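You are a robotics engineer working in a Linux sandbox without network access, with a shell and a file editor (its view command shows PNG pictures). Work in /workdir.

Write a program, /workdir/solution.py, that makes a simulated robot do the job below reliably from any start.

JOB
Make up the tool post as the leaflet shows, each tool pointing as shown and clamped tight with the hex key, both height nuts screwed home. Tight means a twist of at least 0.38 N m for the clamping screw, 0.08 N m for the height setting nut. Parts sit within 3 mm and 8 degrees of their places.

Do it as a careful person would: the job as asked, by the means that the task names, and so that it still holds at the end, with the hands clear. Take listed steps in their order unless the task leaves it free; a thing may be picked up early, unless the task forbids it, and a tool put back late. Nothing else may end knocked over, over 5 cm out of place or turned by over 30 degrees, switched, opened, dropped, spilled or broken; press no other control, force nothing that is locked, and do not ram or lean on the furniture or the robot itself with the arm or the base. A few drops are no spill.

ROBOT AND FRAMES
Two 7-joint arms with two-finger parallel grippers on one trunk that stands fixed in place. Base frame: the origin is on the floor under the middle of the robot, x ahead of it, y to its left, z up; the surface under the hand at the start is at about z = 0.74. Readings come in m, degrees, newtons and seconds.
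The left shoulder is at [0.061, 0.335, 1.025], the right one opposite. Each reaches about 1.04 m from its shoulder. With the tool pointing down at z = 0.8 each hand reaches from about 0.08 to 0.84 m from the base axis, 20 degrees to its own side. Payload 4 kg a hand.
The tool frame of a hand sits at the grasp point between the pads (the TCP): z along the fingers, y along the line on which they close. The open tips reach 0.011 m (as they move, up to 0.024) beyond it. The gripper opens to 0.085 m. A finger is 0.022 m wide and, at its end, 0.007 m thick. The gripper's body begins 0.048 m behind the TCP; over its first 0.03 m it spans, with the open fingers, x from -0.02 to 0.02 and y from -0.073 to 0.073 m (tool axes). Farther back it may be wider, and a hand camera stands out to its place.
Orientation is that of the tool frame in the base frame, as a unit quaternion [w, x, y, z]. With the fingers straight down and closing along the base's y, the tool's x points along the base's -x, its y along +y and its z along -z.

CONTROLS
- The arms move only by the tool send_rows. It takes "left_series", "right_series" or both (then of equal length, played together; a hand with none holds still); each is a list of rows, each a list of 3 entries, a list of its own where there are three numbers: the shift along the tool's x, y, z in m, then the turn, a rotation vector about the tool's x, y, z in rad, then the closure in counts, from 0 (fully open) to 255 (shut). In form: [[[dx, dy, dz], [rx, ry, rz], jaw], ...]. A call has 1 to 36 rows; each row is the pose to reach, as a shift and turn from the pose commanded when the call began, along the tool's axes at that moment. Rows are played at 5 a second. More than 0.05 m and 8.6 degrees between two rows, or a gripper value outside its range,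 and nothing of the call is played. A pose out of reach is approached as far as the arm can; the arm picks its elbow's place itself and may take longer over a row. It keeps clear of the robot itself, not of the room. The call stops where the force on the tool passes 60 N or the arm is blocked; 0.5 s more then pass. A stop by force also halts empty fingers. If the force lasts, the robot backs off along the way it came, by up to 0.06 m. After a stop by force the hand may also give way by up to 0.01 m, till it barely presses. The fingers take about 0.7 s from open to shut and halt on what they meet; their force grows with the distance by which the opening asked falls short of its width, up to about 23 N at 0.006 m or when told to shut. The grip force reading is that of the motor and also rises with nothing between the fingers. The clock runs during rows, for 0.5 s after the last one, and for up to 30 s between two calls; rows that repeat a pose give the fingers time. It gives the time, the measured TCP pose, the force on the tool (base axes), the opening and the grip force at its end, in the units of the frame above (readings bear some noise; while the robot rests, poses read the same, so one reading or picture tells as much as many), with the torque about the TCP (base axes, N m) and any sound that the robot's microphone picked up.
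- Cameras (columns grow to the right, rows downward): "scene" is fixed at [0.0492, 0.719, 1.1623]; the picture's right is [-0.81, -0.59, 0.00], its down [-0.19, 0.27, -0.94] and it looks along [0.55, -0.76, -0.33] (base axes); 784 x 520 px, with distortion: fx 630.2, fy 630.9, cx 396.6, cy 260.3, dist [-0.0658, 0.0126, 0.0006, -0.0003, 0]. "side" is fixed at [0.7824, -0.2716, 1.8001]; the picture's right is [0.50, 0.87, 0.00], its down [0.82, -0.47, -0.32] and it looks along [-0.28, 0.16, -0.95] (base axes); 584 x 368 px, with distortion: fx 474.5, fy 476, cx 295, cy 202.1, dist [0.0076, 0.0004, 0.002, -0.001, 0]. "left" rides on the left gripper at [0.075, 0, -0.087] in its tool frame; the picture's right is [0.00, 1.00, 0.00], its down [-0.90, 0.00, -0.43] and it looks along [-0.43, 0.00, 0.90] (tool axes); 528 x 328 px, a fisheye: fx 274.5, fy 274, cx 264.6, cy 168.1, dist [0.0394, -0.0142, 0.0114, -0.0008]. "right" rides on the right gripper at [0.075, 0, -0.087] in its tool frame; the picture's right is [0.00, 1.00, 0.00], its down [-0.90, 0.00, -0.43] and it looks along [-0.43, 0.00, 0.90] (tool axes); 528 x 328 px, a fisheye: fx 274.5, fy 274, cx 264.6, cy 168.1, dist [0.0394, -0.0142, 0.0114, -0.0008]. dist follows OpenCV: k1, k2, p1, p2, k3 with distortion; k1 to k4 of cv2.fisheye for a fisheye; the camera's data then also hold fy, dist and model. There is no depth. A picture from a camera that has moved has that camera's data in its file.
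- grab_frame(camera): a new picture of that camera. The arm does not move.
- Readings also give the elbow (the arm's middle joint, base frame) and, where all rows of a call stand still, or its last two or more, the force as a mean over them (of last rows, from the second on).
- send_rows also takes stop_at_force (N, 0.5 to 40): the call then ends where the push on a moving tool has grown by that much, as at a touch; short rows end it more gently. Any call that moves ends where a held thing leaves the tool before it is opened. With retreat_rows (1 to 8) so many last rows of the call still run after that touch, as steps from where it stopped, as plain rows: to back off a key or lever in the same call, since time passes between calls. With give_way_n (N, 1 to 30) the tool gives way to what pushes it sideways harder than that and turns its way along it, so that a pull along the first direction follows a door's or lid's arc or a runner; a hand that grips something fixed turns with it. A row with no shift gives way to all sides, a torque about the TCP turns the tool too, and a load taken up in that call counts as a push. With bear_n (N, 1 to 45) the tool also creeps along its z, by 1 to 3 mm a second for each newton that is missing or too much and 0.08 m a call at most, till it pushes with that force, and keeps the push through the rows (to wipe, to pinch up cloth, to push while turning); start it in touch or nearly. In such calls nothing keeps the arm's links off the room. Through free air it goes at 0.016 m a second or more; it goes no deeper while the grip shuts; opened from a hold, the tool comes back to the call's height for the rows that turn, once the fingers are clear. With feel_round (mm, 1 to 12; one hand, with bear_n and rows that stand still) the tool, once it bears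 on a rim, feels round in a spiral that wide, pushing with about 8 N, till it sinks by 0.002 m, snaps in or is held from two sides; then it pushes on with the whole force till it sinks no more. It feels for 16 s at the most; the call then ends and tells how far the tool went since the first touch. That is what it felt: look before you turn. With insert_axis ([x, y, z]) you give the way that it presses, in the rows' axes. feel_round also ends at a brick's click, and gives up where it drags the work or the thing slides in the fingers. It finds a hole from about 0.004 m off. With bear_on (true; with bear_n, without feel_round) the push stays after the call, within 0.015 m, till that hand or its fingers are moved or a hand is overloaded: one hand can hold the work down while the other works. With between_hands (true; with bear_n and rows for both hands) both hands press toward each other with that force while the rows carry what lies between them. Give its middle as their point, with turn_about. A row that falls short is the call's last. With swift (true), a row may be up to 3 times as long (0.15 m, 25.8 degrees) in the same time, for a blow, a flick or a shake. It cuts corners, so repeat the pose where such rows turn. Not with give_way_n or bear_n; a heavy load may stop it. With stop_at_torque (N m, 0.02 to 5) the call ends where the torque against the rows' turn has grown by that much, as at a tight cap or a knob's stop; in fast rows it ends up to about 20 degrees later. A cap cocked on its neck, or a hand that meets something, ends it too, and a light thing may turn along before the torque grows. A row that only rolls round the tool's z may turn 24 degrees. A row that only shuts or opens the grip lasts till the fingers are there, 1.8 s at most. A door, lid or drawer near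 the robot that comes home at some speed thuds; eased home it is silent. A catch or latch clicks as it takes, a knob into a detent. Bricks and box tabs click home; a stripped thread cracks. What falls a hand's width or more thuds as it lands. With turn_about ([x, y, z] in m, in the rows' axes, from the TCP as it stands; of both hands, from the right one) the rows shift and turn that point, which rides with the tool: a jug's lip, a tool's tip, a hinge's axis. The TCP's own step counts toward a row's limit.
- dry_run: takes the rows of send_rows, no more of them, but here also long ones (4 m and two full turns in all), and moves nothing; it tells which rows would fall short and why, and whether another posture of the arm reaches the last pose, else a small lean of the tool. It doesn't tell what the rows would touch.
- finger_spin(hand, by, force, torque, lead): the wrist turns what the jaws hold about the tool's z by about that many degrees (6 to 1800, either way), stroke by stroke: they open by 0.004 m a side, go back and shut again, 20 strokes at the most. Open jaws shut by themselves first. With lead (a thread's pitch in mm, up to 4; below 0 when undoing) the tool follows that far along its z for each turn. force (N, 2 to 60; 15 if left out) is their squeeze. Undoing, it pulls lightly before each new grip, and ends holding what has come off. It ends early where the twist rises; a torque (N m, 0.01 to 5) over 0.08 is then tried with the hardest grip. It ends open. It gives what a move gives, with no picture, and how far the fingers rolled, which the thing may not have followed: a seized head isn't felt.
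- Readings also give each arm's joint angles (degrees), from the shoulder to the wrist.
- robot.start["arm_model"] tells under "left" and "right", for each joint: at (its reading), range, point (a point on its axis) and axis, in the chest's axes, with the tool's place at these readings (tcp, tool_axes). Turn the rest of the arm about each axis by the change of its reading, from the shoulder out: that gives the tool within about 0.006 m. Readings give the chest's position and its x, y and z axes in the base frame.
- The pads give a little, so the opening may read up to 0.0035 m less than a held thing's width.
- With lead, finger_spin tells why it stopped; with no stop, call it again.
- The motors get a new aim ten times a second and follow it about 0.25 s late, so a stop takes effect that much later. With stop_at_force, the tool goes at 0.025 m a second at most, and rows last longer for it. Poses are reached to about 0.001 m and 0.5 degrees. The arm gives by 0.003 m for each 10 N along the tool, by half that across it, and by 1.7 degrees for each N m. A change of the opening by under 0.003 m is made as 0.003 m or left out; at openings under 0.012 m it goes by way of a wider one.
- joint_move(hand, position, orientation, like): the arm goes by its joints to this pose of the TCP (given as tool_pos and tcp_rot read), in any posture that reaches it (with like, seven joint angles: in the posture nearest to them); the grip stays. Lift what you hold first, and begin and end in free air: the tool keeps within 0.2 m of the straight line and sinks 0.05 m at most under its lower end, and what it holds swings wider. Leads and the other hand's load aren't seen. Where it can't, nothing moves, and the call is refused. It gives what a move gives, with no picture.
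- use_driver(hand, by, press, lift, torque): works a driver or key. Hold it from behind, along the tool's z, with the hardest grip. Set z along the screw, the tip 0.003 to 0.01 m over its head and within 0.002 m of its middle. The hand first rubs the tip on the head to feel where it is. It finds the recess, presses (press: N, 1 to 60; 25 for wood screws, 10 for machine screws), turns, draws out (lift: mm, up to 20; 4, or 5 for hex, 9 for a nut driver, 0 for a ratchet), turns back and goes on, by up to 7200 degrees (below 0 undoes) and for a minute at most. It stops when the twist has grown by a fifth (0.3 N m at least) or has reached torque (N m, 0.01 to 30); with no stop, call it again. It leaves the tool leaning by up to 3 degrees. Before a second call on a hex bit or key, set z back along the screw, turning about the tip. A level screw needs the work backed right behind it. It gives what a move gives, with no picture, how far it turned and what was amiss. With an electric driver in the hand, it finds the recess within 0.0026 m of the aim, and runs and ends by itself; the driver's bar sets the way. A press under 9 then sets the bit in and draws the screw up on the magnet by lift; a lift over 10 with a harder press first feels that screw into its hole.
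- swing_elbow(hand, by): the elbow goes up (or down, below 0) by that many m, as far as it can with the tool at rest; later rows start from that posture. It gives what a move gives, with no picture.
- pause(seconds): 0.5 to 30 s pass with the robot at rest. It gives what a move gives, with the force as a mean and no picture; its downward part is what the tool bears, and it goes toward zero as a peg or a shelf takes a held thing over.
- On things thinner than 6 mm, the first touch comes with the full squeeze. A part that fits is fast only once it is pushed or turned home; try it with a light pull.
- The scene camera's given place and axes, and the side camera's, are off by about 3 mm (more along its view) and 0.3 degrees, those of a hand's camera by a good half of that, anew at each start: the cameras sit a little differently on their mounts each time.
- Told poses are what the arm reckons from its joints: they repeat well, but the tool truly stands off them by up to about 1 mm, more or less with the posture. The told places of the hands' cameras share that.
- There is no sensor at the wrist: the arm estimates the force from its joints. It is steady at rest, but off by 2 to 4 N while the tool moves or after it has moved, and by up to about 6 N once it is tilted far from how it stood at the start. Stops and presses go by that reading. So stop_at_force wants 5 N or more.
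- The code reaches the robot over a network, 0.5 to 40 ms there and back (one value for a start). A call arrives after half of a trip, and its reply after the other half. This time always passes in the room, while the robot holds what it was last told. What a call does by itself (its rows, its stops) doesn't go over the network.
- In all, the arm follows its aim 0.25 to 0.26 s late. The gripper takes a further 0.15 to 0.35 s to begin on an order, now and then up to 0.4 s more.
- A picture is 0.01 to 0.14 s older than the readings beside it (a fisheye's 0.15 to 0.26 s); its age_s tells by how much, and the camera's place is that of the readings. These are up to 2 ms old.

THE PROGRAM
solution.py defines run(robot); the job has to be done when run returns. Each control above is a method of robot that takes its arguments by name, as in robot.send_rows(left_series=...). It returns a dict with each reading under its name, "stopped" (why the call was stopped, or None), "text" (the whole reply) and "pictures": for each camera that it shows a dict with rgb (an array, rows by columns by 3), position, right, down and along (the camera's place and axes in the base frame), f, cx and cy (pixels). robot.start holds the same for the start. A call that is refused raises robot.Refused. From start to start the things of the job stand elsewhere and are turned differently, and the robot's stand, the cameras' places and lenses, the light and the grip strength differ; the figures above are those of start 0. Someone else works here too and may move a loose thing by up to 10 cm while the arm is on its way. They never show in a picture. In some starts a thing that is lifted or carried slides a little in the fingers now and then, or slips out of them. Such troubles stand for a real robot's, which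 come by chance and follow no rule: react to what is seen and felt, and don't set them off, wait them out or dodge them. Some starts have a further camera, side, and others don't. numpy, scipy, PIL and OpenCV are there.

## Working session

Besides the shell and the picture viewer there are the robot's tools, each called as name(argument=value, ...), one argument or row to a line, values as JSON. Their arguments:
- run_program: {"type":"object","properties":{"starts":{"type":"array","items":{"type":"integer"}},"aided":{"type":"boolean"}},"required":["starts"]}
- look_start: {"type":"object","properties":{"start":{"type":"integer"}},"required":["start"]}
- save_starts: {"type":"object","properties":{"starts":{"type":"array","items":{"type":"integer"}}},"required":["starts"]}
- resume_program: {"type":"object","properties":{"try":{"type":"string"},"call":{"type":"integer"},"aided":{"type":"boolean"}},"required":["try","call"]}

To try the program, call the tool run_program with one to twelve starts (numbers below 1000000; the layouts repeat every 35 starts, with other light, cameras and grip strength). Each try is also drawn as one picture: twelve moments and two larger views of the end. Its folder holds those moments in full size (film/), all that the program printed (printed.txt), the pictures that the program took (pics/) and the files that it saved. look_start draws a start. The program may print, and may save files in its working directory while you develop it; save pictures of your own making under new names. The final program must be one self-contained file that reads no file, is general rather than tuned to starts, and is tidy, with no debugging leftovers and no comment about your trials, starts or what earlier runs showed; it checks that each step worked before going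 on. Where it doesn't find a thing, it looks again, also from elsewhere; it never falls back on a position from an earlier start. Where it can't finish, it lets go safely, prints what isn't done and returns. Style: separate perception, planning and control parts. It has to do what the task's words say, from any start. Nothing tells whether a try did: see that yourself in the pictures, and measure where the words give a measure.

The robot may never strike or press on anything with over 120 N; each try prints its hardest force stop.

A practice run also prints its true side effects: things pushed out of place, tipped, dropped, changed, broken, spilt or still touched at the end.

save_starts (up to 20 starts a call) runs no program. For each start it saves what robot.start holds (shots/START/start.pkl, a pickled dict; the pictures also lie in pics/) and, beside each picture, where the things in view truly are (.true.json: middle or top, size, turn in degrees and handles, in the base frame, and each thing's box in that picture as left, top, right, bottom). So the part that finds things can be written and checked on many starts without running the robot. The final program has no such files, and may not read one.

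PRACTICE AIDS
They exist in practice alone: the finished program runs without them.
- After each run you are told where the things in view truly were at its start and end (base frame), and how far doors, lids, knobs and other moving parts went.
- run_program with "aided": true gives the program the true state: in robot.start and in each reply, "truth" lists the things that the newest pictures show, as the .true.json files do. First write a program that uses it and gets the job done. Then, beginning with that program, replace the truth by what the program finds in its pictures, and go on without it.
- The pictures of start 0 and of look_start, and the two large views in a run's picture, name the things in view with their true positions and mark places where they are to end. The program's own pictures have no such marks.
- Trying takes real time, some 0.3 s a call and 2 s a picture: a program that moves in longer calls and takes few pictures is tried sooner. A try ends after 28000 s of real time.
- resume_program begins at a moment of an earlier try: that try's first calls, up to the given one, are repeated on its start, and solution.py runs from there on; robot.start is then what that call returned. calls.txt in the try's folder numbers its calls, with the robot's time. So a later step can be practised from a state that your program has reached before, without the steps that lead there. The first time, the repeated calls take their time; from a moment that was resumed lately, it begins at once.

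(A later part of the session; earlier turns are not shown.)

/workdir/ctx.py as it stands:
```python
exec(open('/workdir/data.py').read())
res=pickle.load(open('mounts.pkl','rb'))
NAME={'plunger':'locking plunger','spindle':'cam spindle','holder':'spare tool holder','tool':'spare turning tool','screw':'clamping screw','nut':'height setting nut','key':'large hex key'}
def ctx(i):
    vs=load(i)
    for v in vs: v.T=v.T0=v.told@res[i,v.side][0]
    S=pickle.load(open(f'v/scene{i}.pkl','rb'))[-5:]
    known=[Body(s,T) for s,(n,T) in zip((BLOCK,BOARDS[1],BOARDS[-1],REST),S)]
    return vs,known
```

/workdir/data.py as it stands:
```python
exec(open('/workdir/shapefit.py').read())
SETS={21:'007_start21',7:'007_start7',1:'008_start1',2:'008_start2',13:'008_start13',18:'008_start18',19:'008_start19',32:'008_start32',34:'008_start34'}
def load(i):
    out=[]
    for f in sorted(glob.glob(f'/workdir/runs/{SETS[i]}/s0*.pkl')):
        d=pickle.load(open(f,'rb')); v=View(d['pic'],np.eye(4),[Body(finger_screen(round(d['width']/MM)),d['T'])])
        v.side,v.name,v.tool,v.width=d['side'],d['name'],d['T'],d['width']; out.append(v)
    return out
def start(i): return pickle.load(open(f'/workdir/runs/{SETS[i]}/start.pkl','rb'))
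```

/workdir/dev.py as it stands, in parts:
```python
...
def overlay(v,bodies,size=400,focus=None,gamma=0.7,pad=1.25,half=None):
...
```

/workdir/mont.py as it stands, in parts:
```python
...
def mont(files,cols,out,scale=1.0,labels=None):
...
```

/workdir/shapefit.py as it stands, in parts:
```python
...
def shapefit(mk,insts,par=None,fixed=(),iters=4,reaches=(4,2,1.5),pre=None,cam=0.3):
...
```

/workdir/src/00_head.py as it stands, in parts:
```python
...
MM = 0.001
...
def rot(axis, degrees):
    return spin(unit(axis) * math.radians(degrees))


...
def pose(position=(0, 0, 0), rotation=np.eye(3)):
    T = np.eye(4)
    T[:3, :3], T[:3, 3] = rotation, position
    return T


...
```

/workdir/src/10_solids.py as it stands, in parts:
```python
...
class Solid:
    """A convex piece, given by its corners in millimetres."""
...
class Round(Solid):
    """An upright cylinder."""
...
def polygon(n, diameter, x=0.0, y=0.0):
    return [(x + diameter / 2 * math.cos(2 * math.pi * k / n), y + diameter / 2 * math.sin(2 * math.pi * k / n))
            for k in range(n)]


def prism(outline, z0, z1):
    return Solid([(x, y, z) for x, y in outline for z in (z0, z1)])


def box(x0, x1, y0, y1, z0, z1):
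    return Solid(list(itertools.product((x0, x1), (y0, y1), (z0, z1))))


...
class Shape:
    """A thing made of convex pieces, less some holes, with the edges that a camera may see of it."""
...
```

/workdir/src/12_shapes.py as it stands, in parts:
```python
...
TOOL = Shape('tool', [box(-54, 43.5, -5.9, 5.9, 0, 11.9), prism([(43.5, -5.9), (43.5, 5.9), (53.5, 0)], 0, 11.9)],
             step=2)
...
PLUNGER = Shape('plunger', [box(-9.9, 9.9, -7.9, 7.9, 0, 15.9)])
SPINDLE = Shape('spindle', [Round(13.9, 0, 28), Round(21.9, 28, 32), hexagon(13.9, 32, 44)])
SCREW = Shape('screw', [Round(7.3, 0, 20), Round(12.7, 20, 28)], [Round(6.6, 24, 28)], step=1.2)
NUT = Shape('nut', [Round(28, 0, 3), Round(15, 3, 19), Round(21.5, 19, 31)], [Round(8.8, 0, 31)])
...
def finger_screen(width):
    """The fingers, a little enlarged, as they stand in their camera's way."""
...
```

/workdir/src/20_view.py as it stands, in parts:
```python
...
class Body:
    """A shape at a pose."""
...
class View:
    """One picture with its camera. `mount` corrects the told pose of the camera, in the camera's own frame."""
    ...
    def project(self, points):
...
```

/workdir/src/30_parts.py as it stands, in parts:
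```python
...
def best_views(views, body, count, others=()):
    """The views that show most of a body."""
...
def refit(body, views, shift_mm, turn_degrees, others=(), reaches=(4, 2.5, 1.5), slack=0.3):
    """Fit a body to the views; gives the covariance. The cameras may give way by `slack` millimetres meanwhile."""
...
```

run_program(
  starts=[1,2],
  aided=true,
)

```text
start 1: the program ran to its end; ended at 120 s after 68 calls; force stops 0; side effects: none; picture: runs/009_start1/film.png
truly, at the start (base frame, m): locking plunger middle [0.533, 0.098, 0.748], turned -109.0 degrees; cam spindle middle [0.704, -0.15, 0.762], turned 166.0 degrees; spare tool holder middle [0.649, -0.422, 0.768], turned 157.0 degrees; spare turning tool middle [0.749, -0.304, 0.746], turned -23.0 degrees; locking plunger middle [0.708, 0.161, 0.757], turned -17.0 degrees; cam spindle middle [0.635, 0.176, 0.771], turned 159.0 degrees; spare tool holder middle [0.438, 0.134, 0.768], turned -16.0 degrees; spare turning tool middle [0.492, 0.28, 0.755], turned -91.0 degrees; clamping screw middle [0.626, -0.216, 0.754], turned 159.0 degrees; clamping screw middle [0.612, -0.287, 0.754], turned -121.0 degrees; height setting nut middle [0.449, -0.239, 0.755], turned 147.0 degrees; clamping screw middle [0.599, 0.203, 0.754], turned -29.0 degrees; clamping screw middle [0.615, 0.277, 0.754], turned -40.0 degrees; height setting nut middle [0.692, 0.344, 0.752], turned -170.0 degrees; large hex key middle [0.462, -0.041, 0.759], turned -111.0 degrees; hex key rest middle [0.462, -0.041, 0.748], turned -111.0 degrees
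truly, at the end (base frame, m): locking plunger middle [0.533, 0.098, 0.748], turned -109.0 degrees; cam spindle middle [0.704, -0.15, 0.762], turned 166.0 degrees; spare tool holder middle [0.649, -0.422, 0.768], turned 157.0 degrees; spare turning tool middle [0.749, -0.304, 0.746], turned -23.0 degrees; locking plunger middle [0.708, 0.161, 0.757], turned -17.0 degrees; cam spindle middle [0.635, 0.176, 0.771], turned 159.0 degrees; spare tool holder middle [0.438, 0.134, 0.768], turned -16.0 degrees; spare turning tool middle [0.492, 0.28, 0.755], turned -91.0 degrees; clamping screw middle [0.626, -0.216, 0.754], turned 159.0 degrees; clamping screw middle [0.612, -0.287, 0.754], turned -121.0 degrees; height setting nut middle [0.449, -0.239, 0.755], turned 147.0 degrees; clamping screw middle [0.599, 0.203, 0.754], turned -29.0 degrees; clamping screw middle [0.615, 0.277, 0.754], turned -40.0 degrees; height setting nut middle [0.692, 0.344, 0.752], turned -170.0 degrees; first holder board middle [0.605, -0.265, 0.759], turned -90.0 degrees; tool post block middle [0.655, -0.02, 0.781], turned -90.0 degrees

start 2: the program ran to its end; ended at 88 s after 47 calls; force stops 0; side effects: none; picture: runs/009_start2/film.png
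truly, at the start (base frame, m): locking plunger middle [0.528, -0.249, 0.757], turned 73.0 degrees; cam spindle middle [0.676, -0.327, 0.75], turned -90.0 degrees; spare tool holder middle [0.496, -0.087, 0.768], turned 83.0 degrees; spare turning tool middle [0.467, -0.183, 0.746], turned -13.0 degrees; locking plunger middle [0.54, 0.389, 0.748], turned 61.0 degrees; cam spindle middle [0.578, 0.232, 0.773], turned 5.0 degrees; spare tool holder middle [0.653, 0.199, 0.777], turned 50.0 degrees; spare turning tool middle [0.462, 0.17, 0.746], turned -121.0 degrees; clamping screw middle [0.58, -0.22, 0.765], turned -90.0 degrees; clamping screw middle [0.599, -0.284, 0.754], turned 21.0 degrees; height setting nut middle [0.534, 0.073, 0.755], turned -27.0 degrees; clamping screw middle [0.634, 0.299, 0.754], turned 13.0 degrees; clamping screw middle [0.583, 0.369, 0.745], turned 66.0 degrees; height setting nut middle [0.484, 0.413, 0.755], turned -77.0 degrees; second holder board middle [0.602, 0.261, 0.759], turned -97.0 degrees; large hex key middle [0.459, 0.053, 0.759], turned -87.0 degrees
truly, at the end (base frame, m): locking plunger middle [0.528, -0.249, 0.757], turned 73.0 degrees; cam spindle middle [0.676, -0.327, 0.75], turned -90.0 degrees; spare tool holder middle [0.496, -0.087, 0.768], turned 83.0 degrees; spare turning tool middle [0.467, -0.183, 0.746], turned -13.0 degrees; locking plunger middle [0.54, 0.389, 0.748], turned 61.0 degrees; cam spindle middle [0.578, 0.232, 0.773], turned 5.0 degrees; spare tool holder middle [0.653, 0.199, 0.777], turned 50.0 degrees; spare turning tool middle [0.462, 0.17, 0.746], turned -121.0 degrees; clamping screw middle [0.58, -0.22, 0.765], turned -90.0 degrees; clamping screw middle [0.599, -0.284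, 0.754], turned 21.0 degrees; height setting nut middle [0.534, 0.073, 0.755], turned -27.0 degrees; clamping screw middle [0.634, 0.299, 0.754], turned 13.0 degrees; clamping screw middle [0.583, 0.369, 0.745], turned 66.0 degrees; height setting nut middle [0.484, 0.413, 0.755], turned -77.0 degrees; second holder board middle [0.602, 0.261, 0.759], turned -97.0 degrees; tool post block middle [0.655, 0.03, 0.781], turned -90.0 degrees
```

```bash
cd /workdir && cat >> ctx.py <<'EOF'
def shots(run,i):
    out={}
    for f in sorted(glob.glob(f'/workdir/runs/{run}_start{i}/s0*.pkl')):
        d=pickle.load(open(f,'rb')); v=View(d['pic'],res[i,d['side']][0],[Body(finger_screen(round(d['width']/MM)),d['T'])]); v.T0=v.T; v.tool=d['T']
        out.setdefault(d['name'],[]).append(v)
    return out
EOF
python3 - <<'EOF'
exec(open('ctx.py').read())
A={**shots('009',1),**shots('009',2)}; print({k:len(v) for k,v in A.items()})
C=dict(nutl=(0.692,0.344,0.752),screw=(0.615,0.277,0.754),nuts=(0.449,-0.239,0.755),key=(0.462,-0.041,0.759),tool=(0.749,-0.304,0.746),spl=(0.676,-0.327,0.75),screwb=(0.583,0.369,0.745),screws=(0.58,0.28,0.77),cradle=(0.665,0.295,0.755))
ims=[]
for k,vs in A.items():
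    for v in vs[:3]:
        p=v.project(np.array(C[k])); h=100 if k in('key','tool','cradle') else 45 if k in('nutl','nuts','spl') else 32
        s=300/2/h; im=cv2.warpAffine(v.rgb[:,:,::-1].copy(),np.array([[s,0,150-s*p[0]],[0,s,150-s*p[1]]]),(300,300),flags=cv2.INTER_CUBIC); ims.append(im)
mont(ims,6,'v/a.png')
EOF
```

```text
{'nutl': 4, 'screw': 3, 'nuts': 3, 'key': 5, 'tool': 5, 'spl': 4, 'screwb': 3, 'screws': 3, 'cradle': 4}
```

View /workdir/v/a.png

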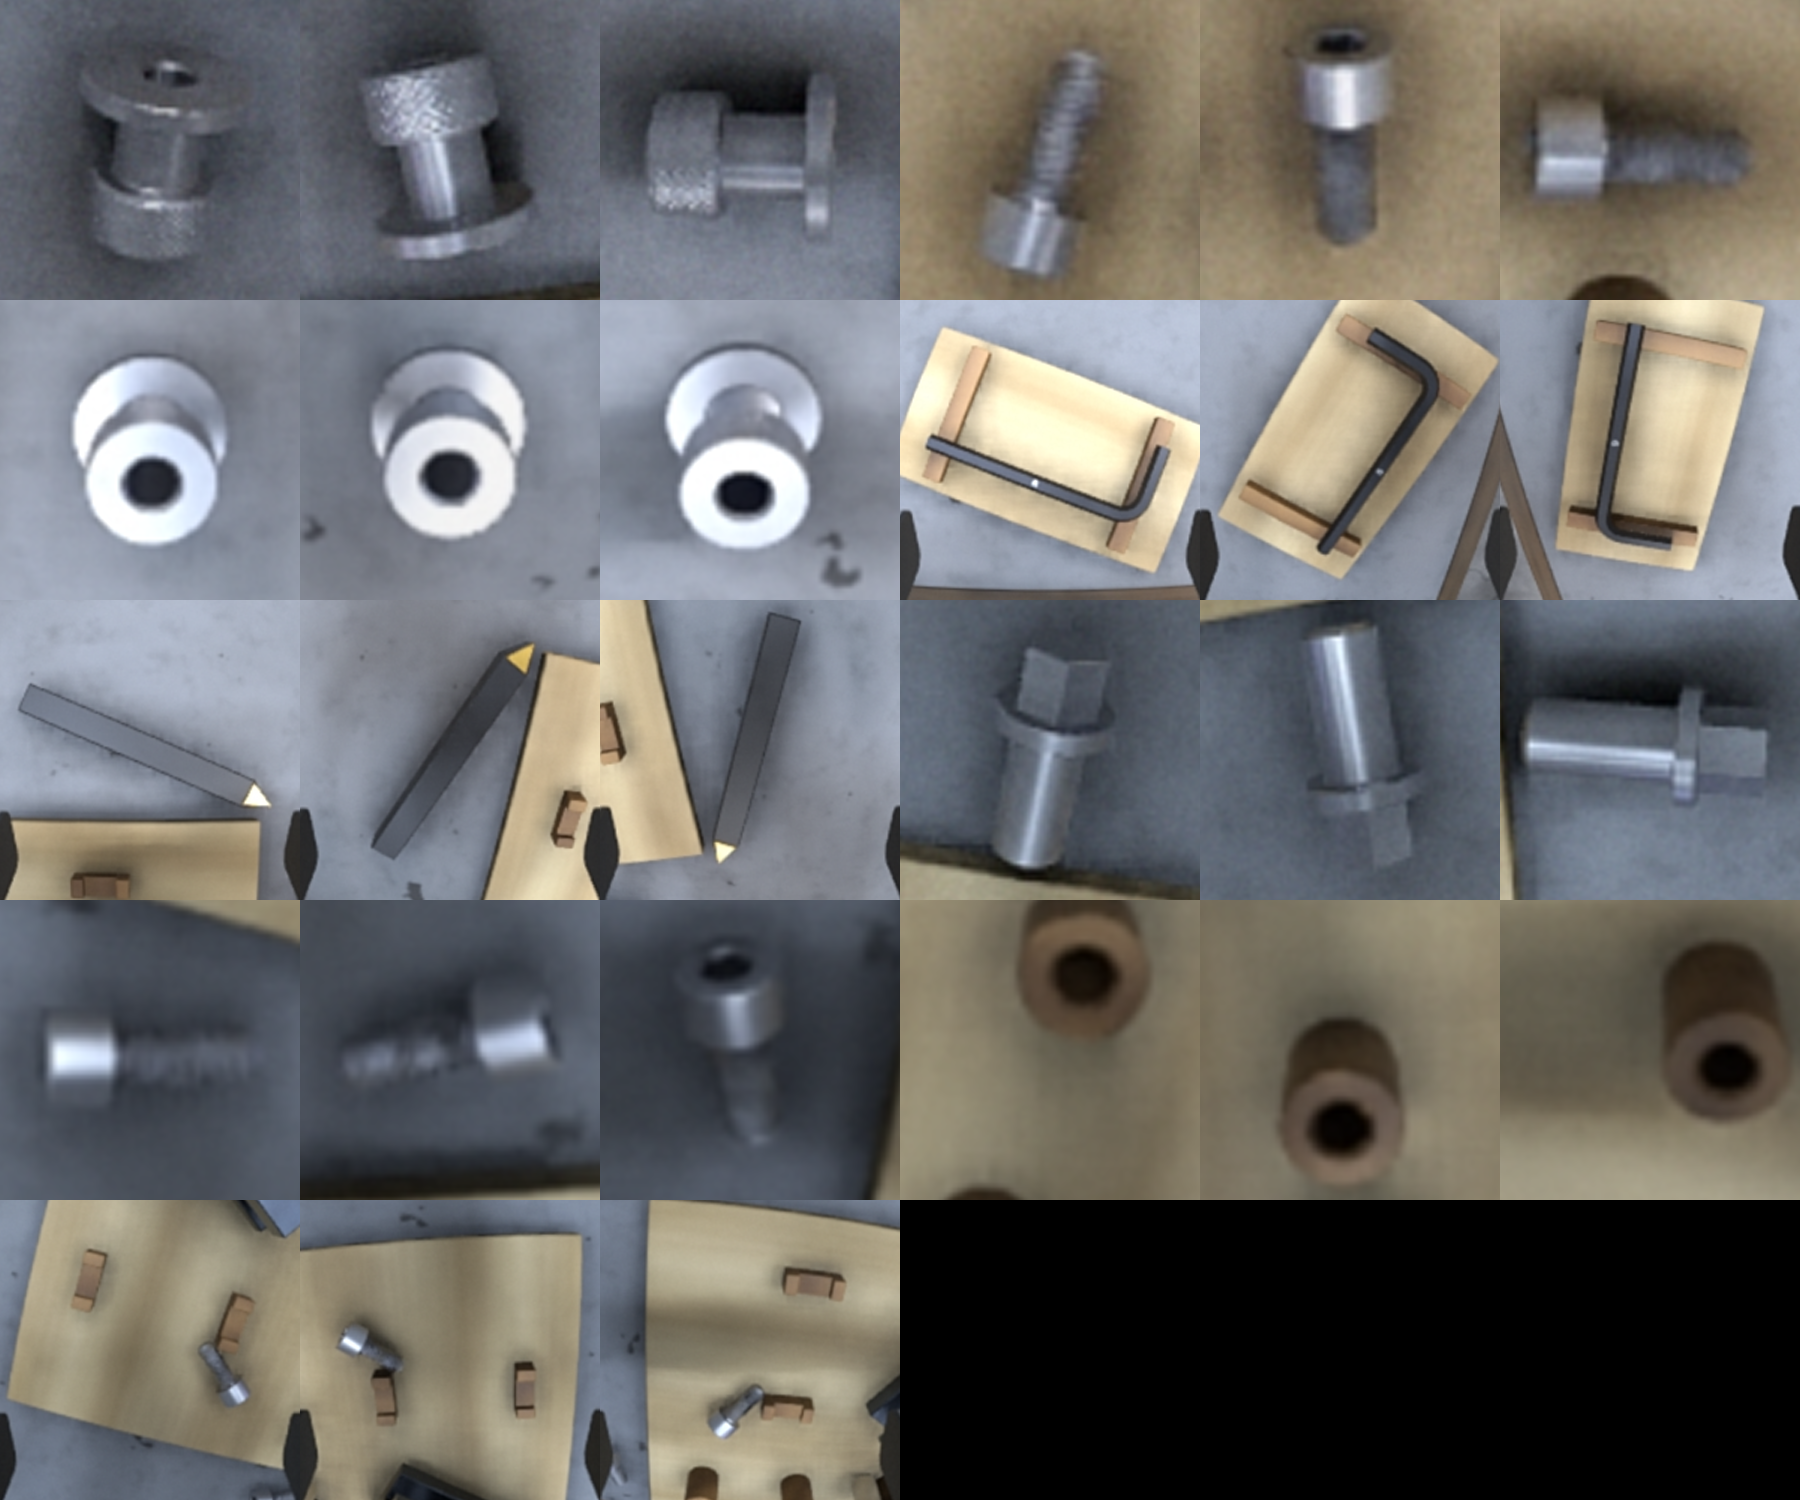

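```bash
cd /workdir && cat > t12.py <<'EOF'
exec(open('ctx.py').read())
A={**shots('009',1),**shots('009',2)}
def best(shape,c,vs,pitch,roll=0,yaws=range(0,360,15),mid=None):
    o=[]
    for y in yaws:
        R=rot(Z,y)@rot(Y,pitch)@rot(X,roll); b=Body(shape,pose(np.array(c)-R@(shape.middle if mid is None else mid),R)); refit(b,vs,1.5,[1,1,8],reaches=(6,4,2)); o.append((b.match,b.T))
    m=max(o,key=lambda x:x[0]); print(shape.name,round(m[0],2)); return m[1]
ims=[]
def show(bs,vss):
    for b,vs in zip(bs,vss): ims.extend(overlay(v,[b],300) for v in vs[:2])
I=[(best(NUT,(0.692,0.344,0.752),A['nutl'],98),A['nutl'],2,3),(best(NUT,(0.449,-0.239,0.755),A['nuts'],0,0,[0]),A['nuts'],[2,2,.3],0)]
p,bs=shapefit(mk_nut,I,dict(nd=14.5,kd=21.5),iters=6); show(bs,[i[1] for i in I])
def mk_screw(sd=7.4,s0=1,sl=20,hd=12.8,l=28,rd=6.5): return Shape('screw',[Round(sd,s0,sl),Round(hd,sl,l)],[Round(rd,l-4,l)],step=1)
I=[(best(SCREW,(0.615,0.277,0.754),A['screw'],81),A['screw'],2,3),(best(SCREW,(0.634,0.299,0.754),A['cradle'],81),A['cradle'],2,3),(best(SCREW,(0.583,0.369,0.745),A['screwb'],81),A['screwb'],2,3)]
p,bs=shapefit(mk_screw,I,iters=6,fixed=('l',)); show(bs,[i[1] for i in I])
I=[(best(SPINDLE,(0.676,-0.327,0.75),A['spl'],82),A['spl'],2,20)]
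vs,known=ctx(1); vs=[v for v in vs if v.name=='survey']
for c in ((0.704,-0.15,0.762),(0.635,0.176,0.771)):
    u=best_views(vs,Body(PLUNGER,pose(c)),5); I.append((best(SPINDLE,c,u,0,0,range(0,60,10)),u,[2,2,.3],[0,0,10]))
p,bs=shapefit(mk_spindle,I,dict(af=14),iters=6); show(bs[:1],[i[1] for i in I])
def mk_key(L=91.5,S=32.5,r=9,d=6.9):
    st=[(0,0,90)]+[(r-r*math.cos(math.radians(a)),L-r+r*math.sin(math.radians(a)),90-a) for a in (0,30,60,90)]+[(S,L,0)]
    rings=[[(x-q*math.sin(math.radians(a)),y,z+q*math.cos(math.radians(a))) for q,y in polygon(6,d)] for x,z,a in st]
    return Shape('key',[Solid(a+b) for a,b in zip(rings,rings[1:])],step=2)
k=mk_key(); I=[(best(k,(0.462,-0.041,0.759),A['key'],0,90,range(-30,-10,5)),A['key'],2,2)]
p,bs=shapefit(mk_key,I,iters=6); show(bs,[i[1] for i in I])
p,bs=shapefit(mk_rest,[(pose([0.462,-0.041,.74],rot(Z,-111)),A['key'],[2,2,.3],[0,0,2])],dict(t=8),iters=5)
def mk_tool(w=6,h=12,a=-54,b=43.5,c=53.5,iw=5,ih=13,ib=44): return Shape('tool',[box(a,b,-w,w,0,h),prism([(b,-w),(b,w),(c-2,0)],0,h),prism([(ib,-iw),(ib,iw),(c,0)],h,ih)],step=1.5)
I=[(best(TOOL,(0.749,-0.304,0.746),A['tool'],0,0,[-113]),A['tool'],[2,2,.3],[0,0,2])]
p,bs=shapefit(mk_tool,I,iters=6,fixed=('a',)); show(bs,[i[1] for i in I])
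p,bs=shapefit(mk_board,[(pose([0.602,0.261,0.74],rot(Z,-7)),A['cradle']+A['screws'],[2,2,.3],[0,0,2])],dict(c0=30,c1=90,cy=20,ch=18,cf=15,d0=24,d1=16.5),iters=6,fixed=('m',))
mont(ims,6,'v/a.png')
EOF
python3 t12.py | grep -v '^    \['
```

```text
nut 0.48
nut 0.71
mk_nut fd=29.56 fh=3.93 nd=15.31 k0=19.22 kd=21.83 h=30.87 hd=9.63(±0.1)
screw 0.43
screw 0.53
screw 0.4
mk_screw sd=6.41 s0=0.42(±0.1) sl=19.98 hd=12.63 rd=6.64(±0.3)
spindle 0.59
spindle 0.7
spindle 0.68
mk_spindle sd=13.96 sl=27.27(±0.1) cd=21.18 c1=30.65(±0.1) af=13.81 h=42.67(±0.1)
key 0.88
mk_key L=91.71(±0.3) S=32.68(±0.1) r=9.44(±0.2) d=6.91
mk_rest a=64.65(±0.1) b=34.72 t=8.14(±0.3) r0=-42.41 r1=42.23 rw=3.95 rl=30.09 h=14.96(±0.3) ry=-0.12
tool 0.73
mk_tool w=5.73 h=12.47(±0.1) b=43.73(±0.2) c=54.01(±0.3) iw=4.92(±0.1) ih=13.09(±0.2) ib=43.51(±0.2)
mk_board bx=114.54(±0.2) by=84.52(±0.1) t=8.41(±0.3) sx=-25.16 y0=-49.90 y1=5.20 y2=55.09 d0=23.72 d1=16.53 h0=38.32(±0.3) h1=30.32(±0.3) i0=15.17(±0.1) i1=7.56 c0=29.91 c1=89.85(±0.1) cy=20.16 cw=3.91 cl=11.20 ch=19.02(±0.3) ci=6.57 cf=15.74(±0.3)
```

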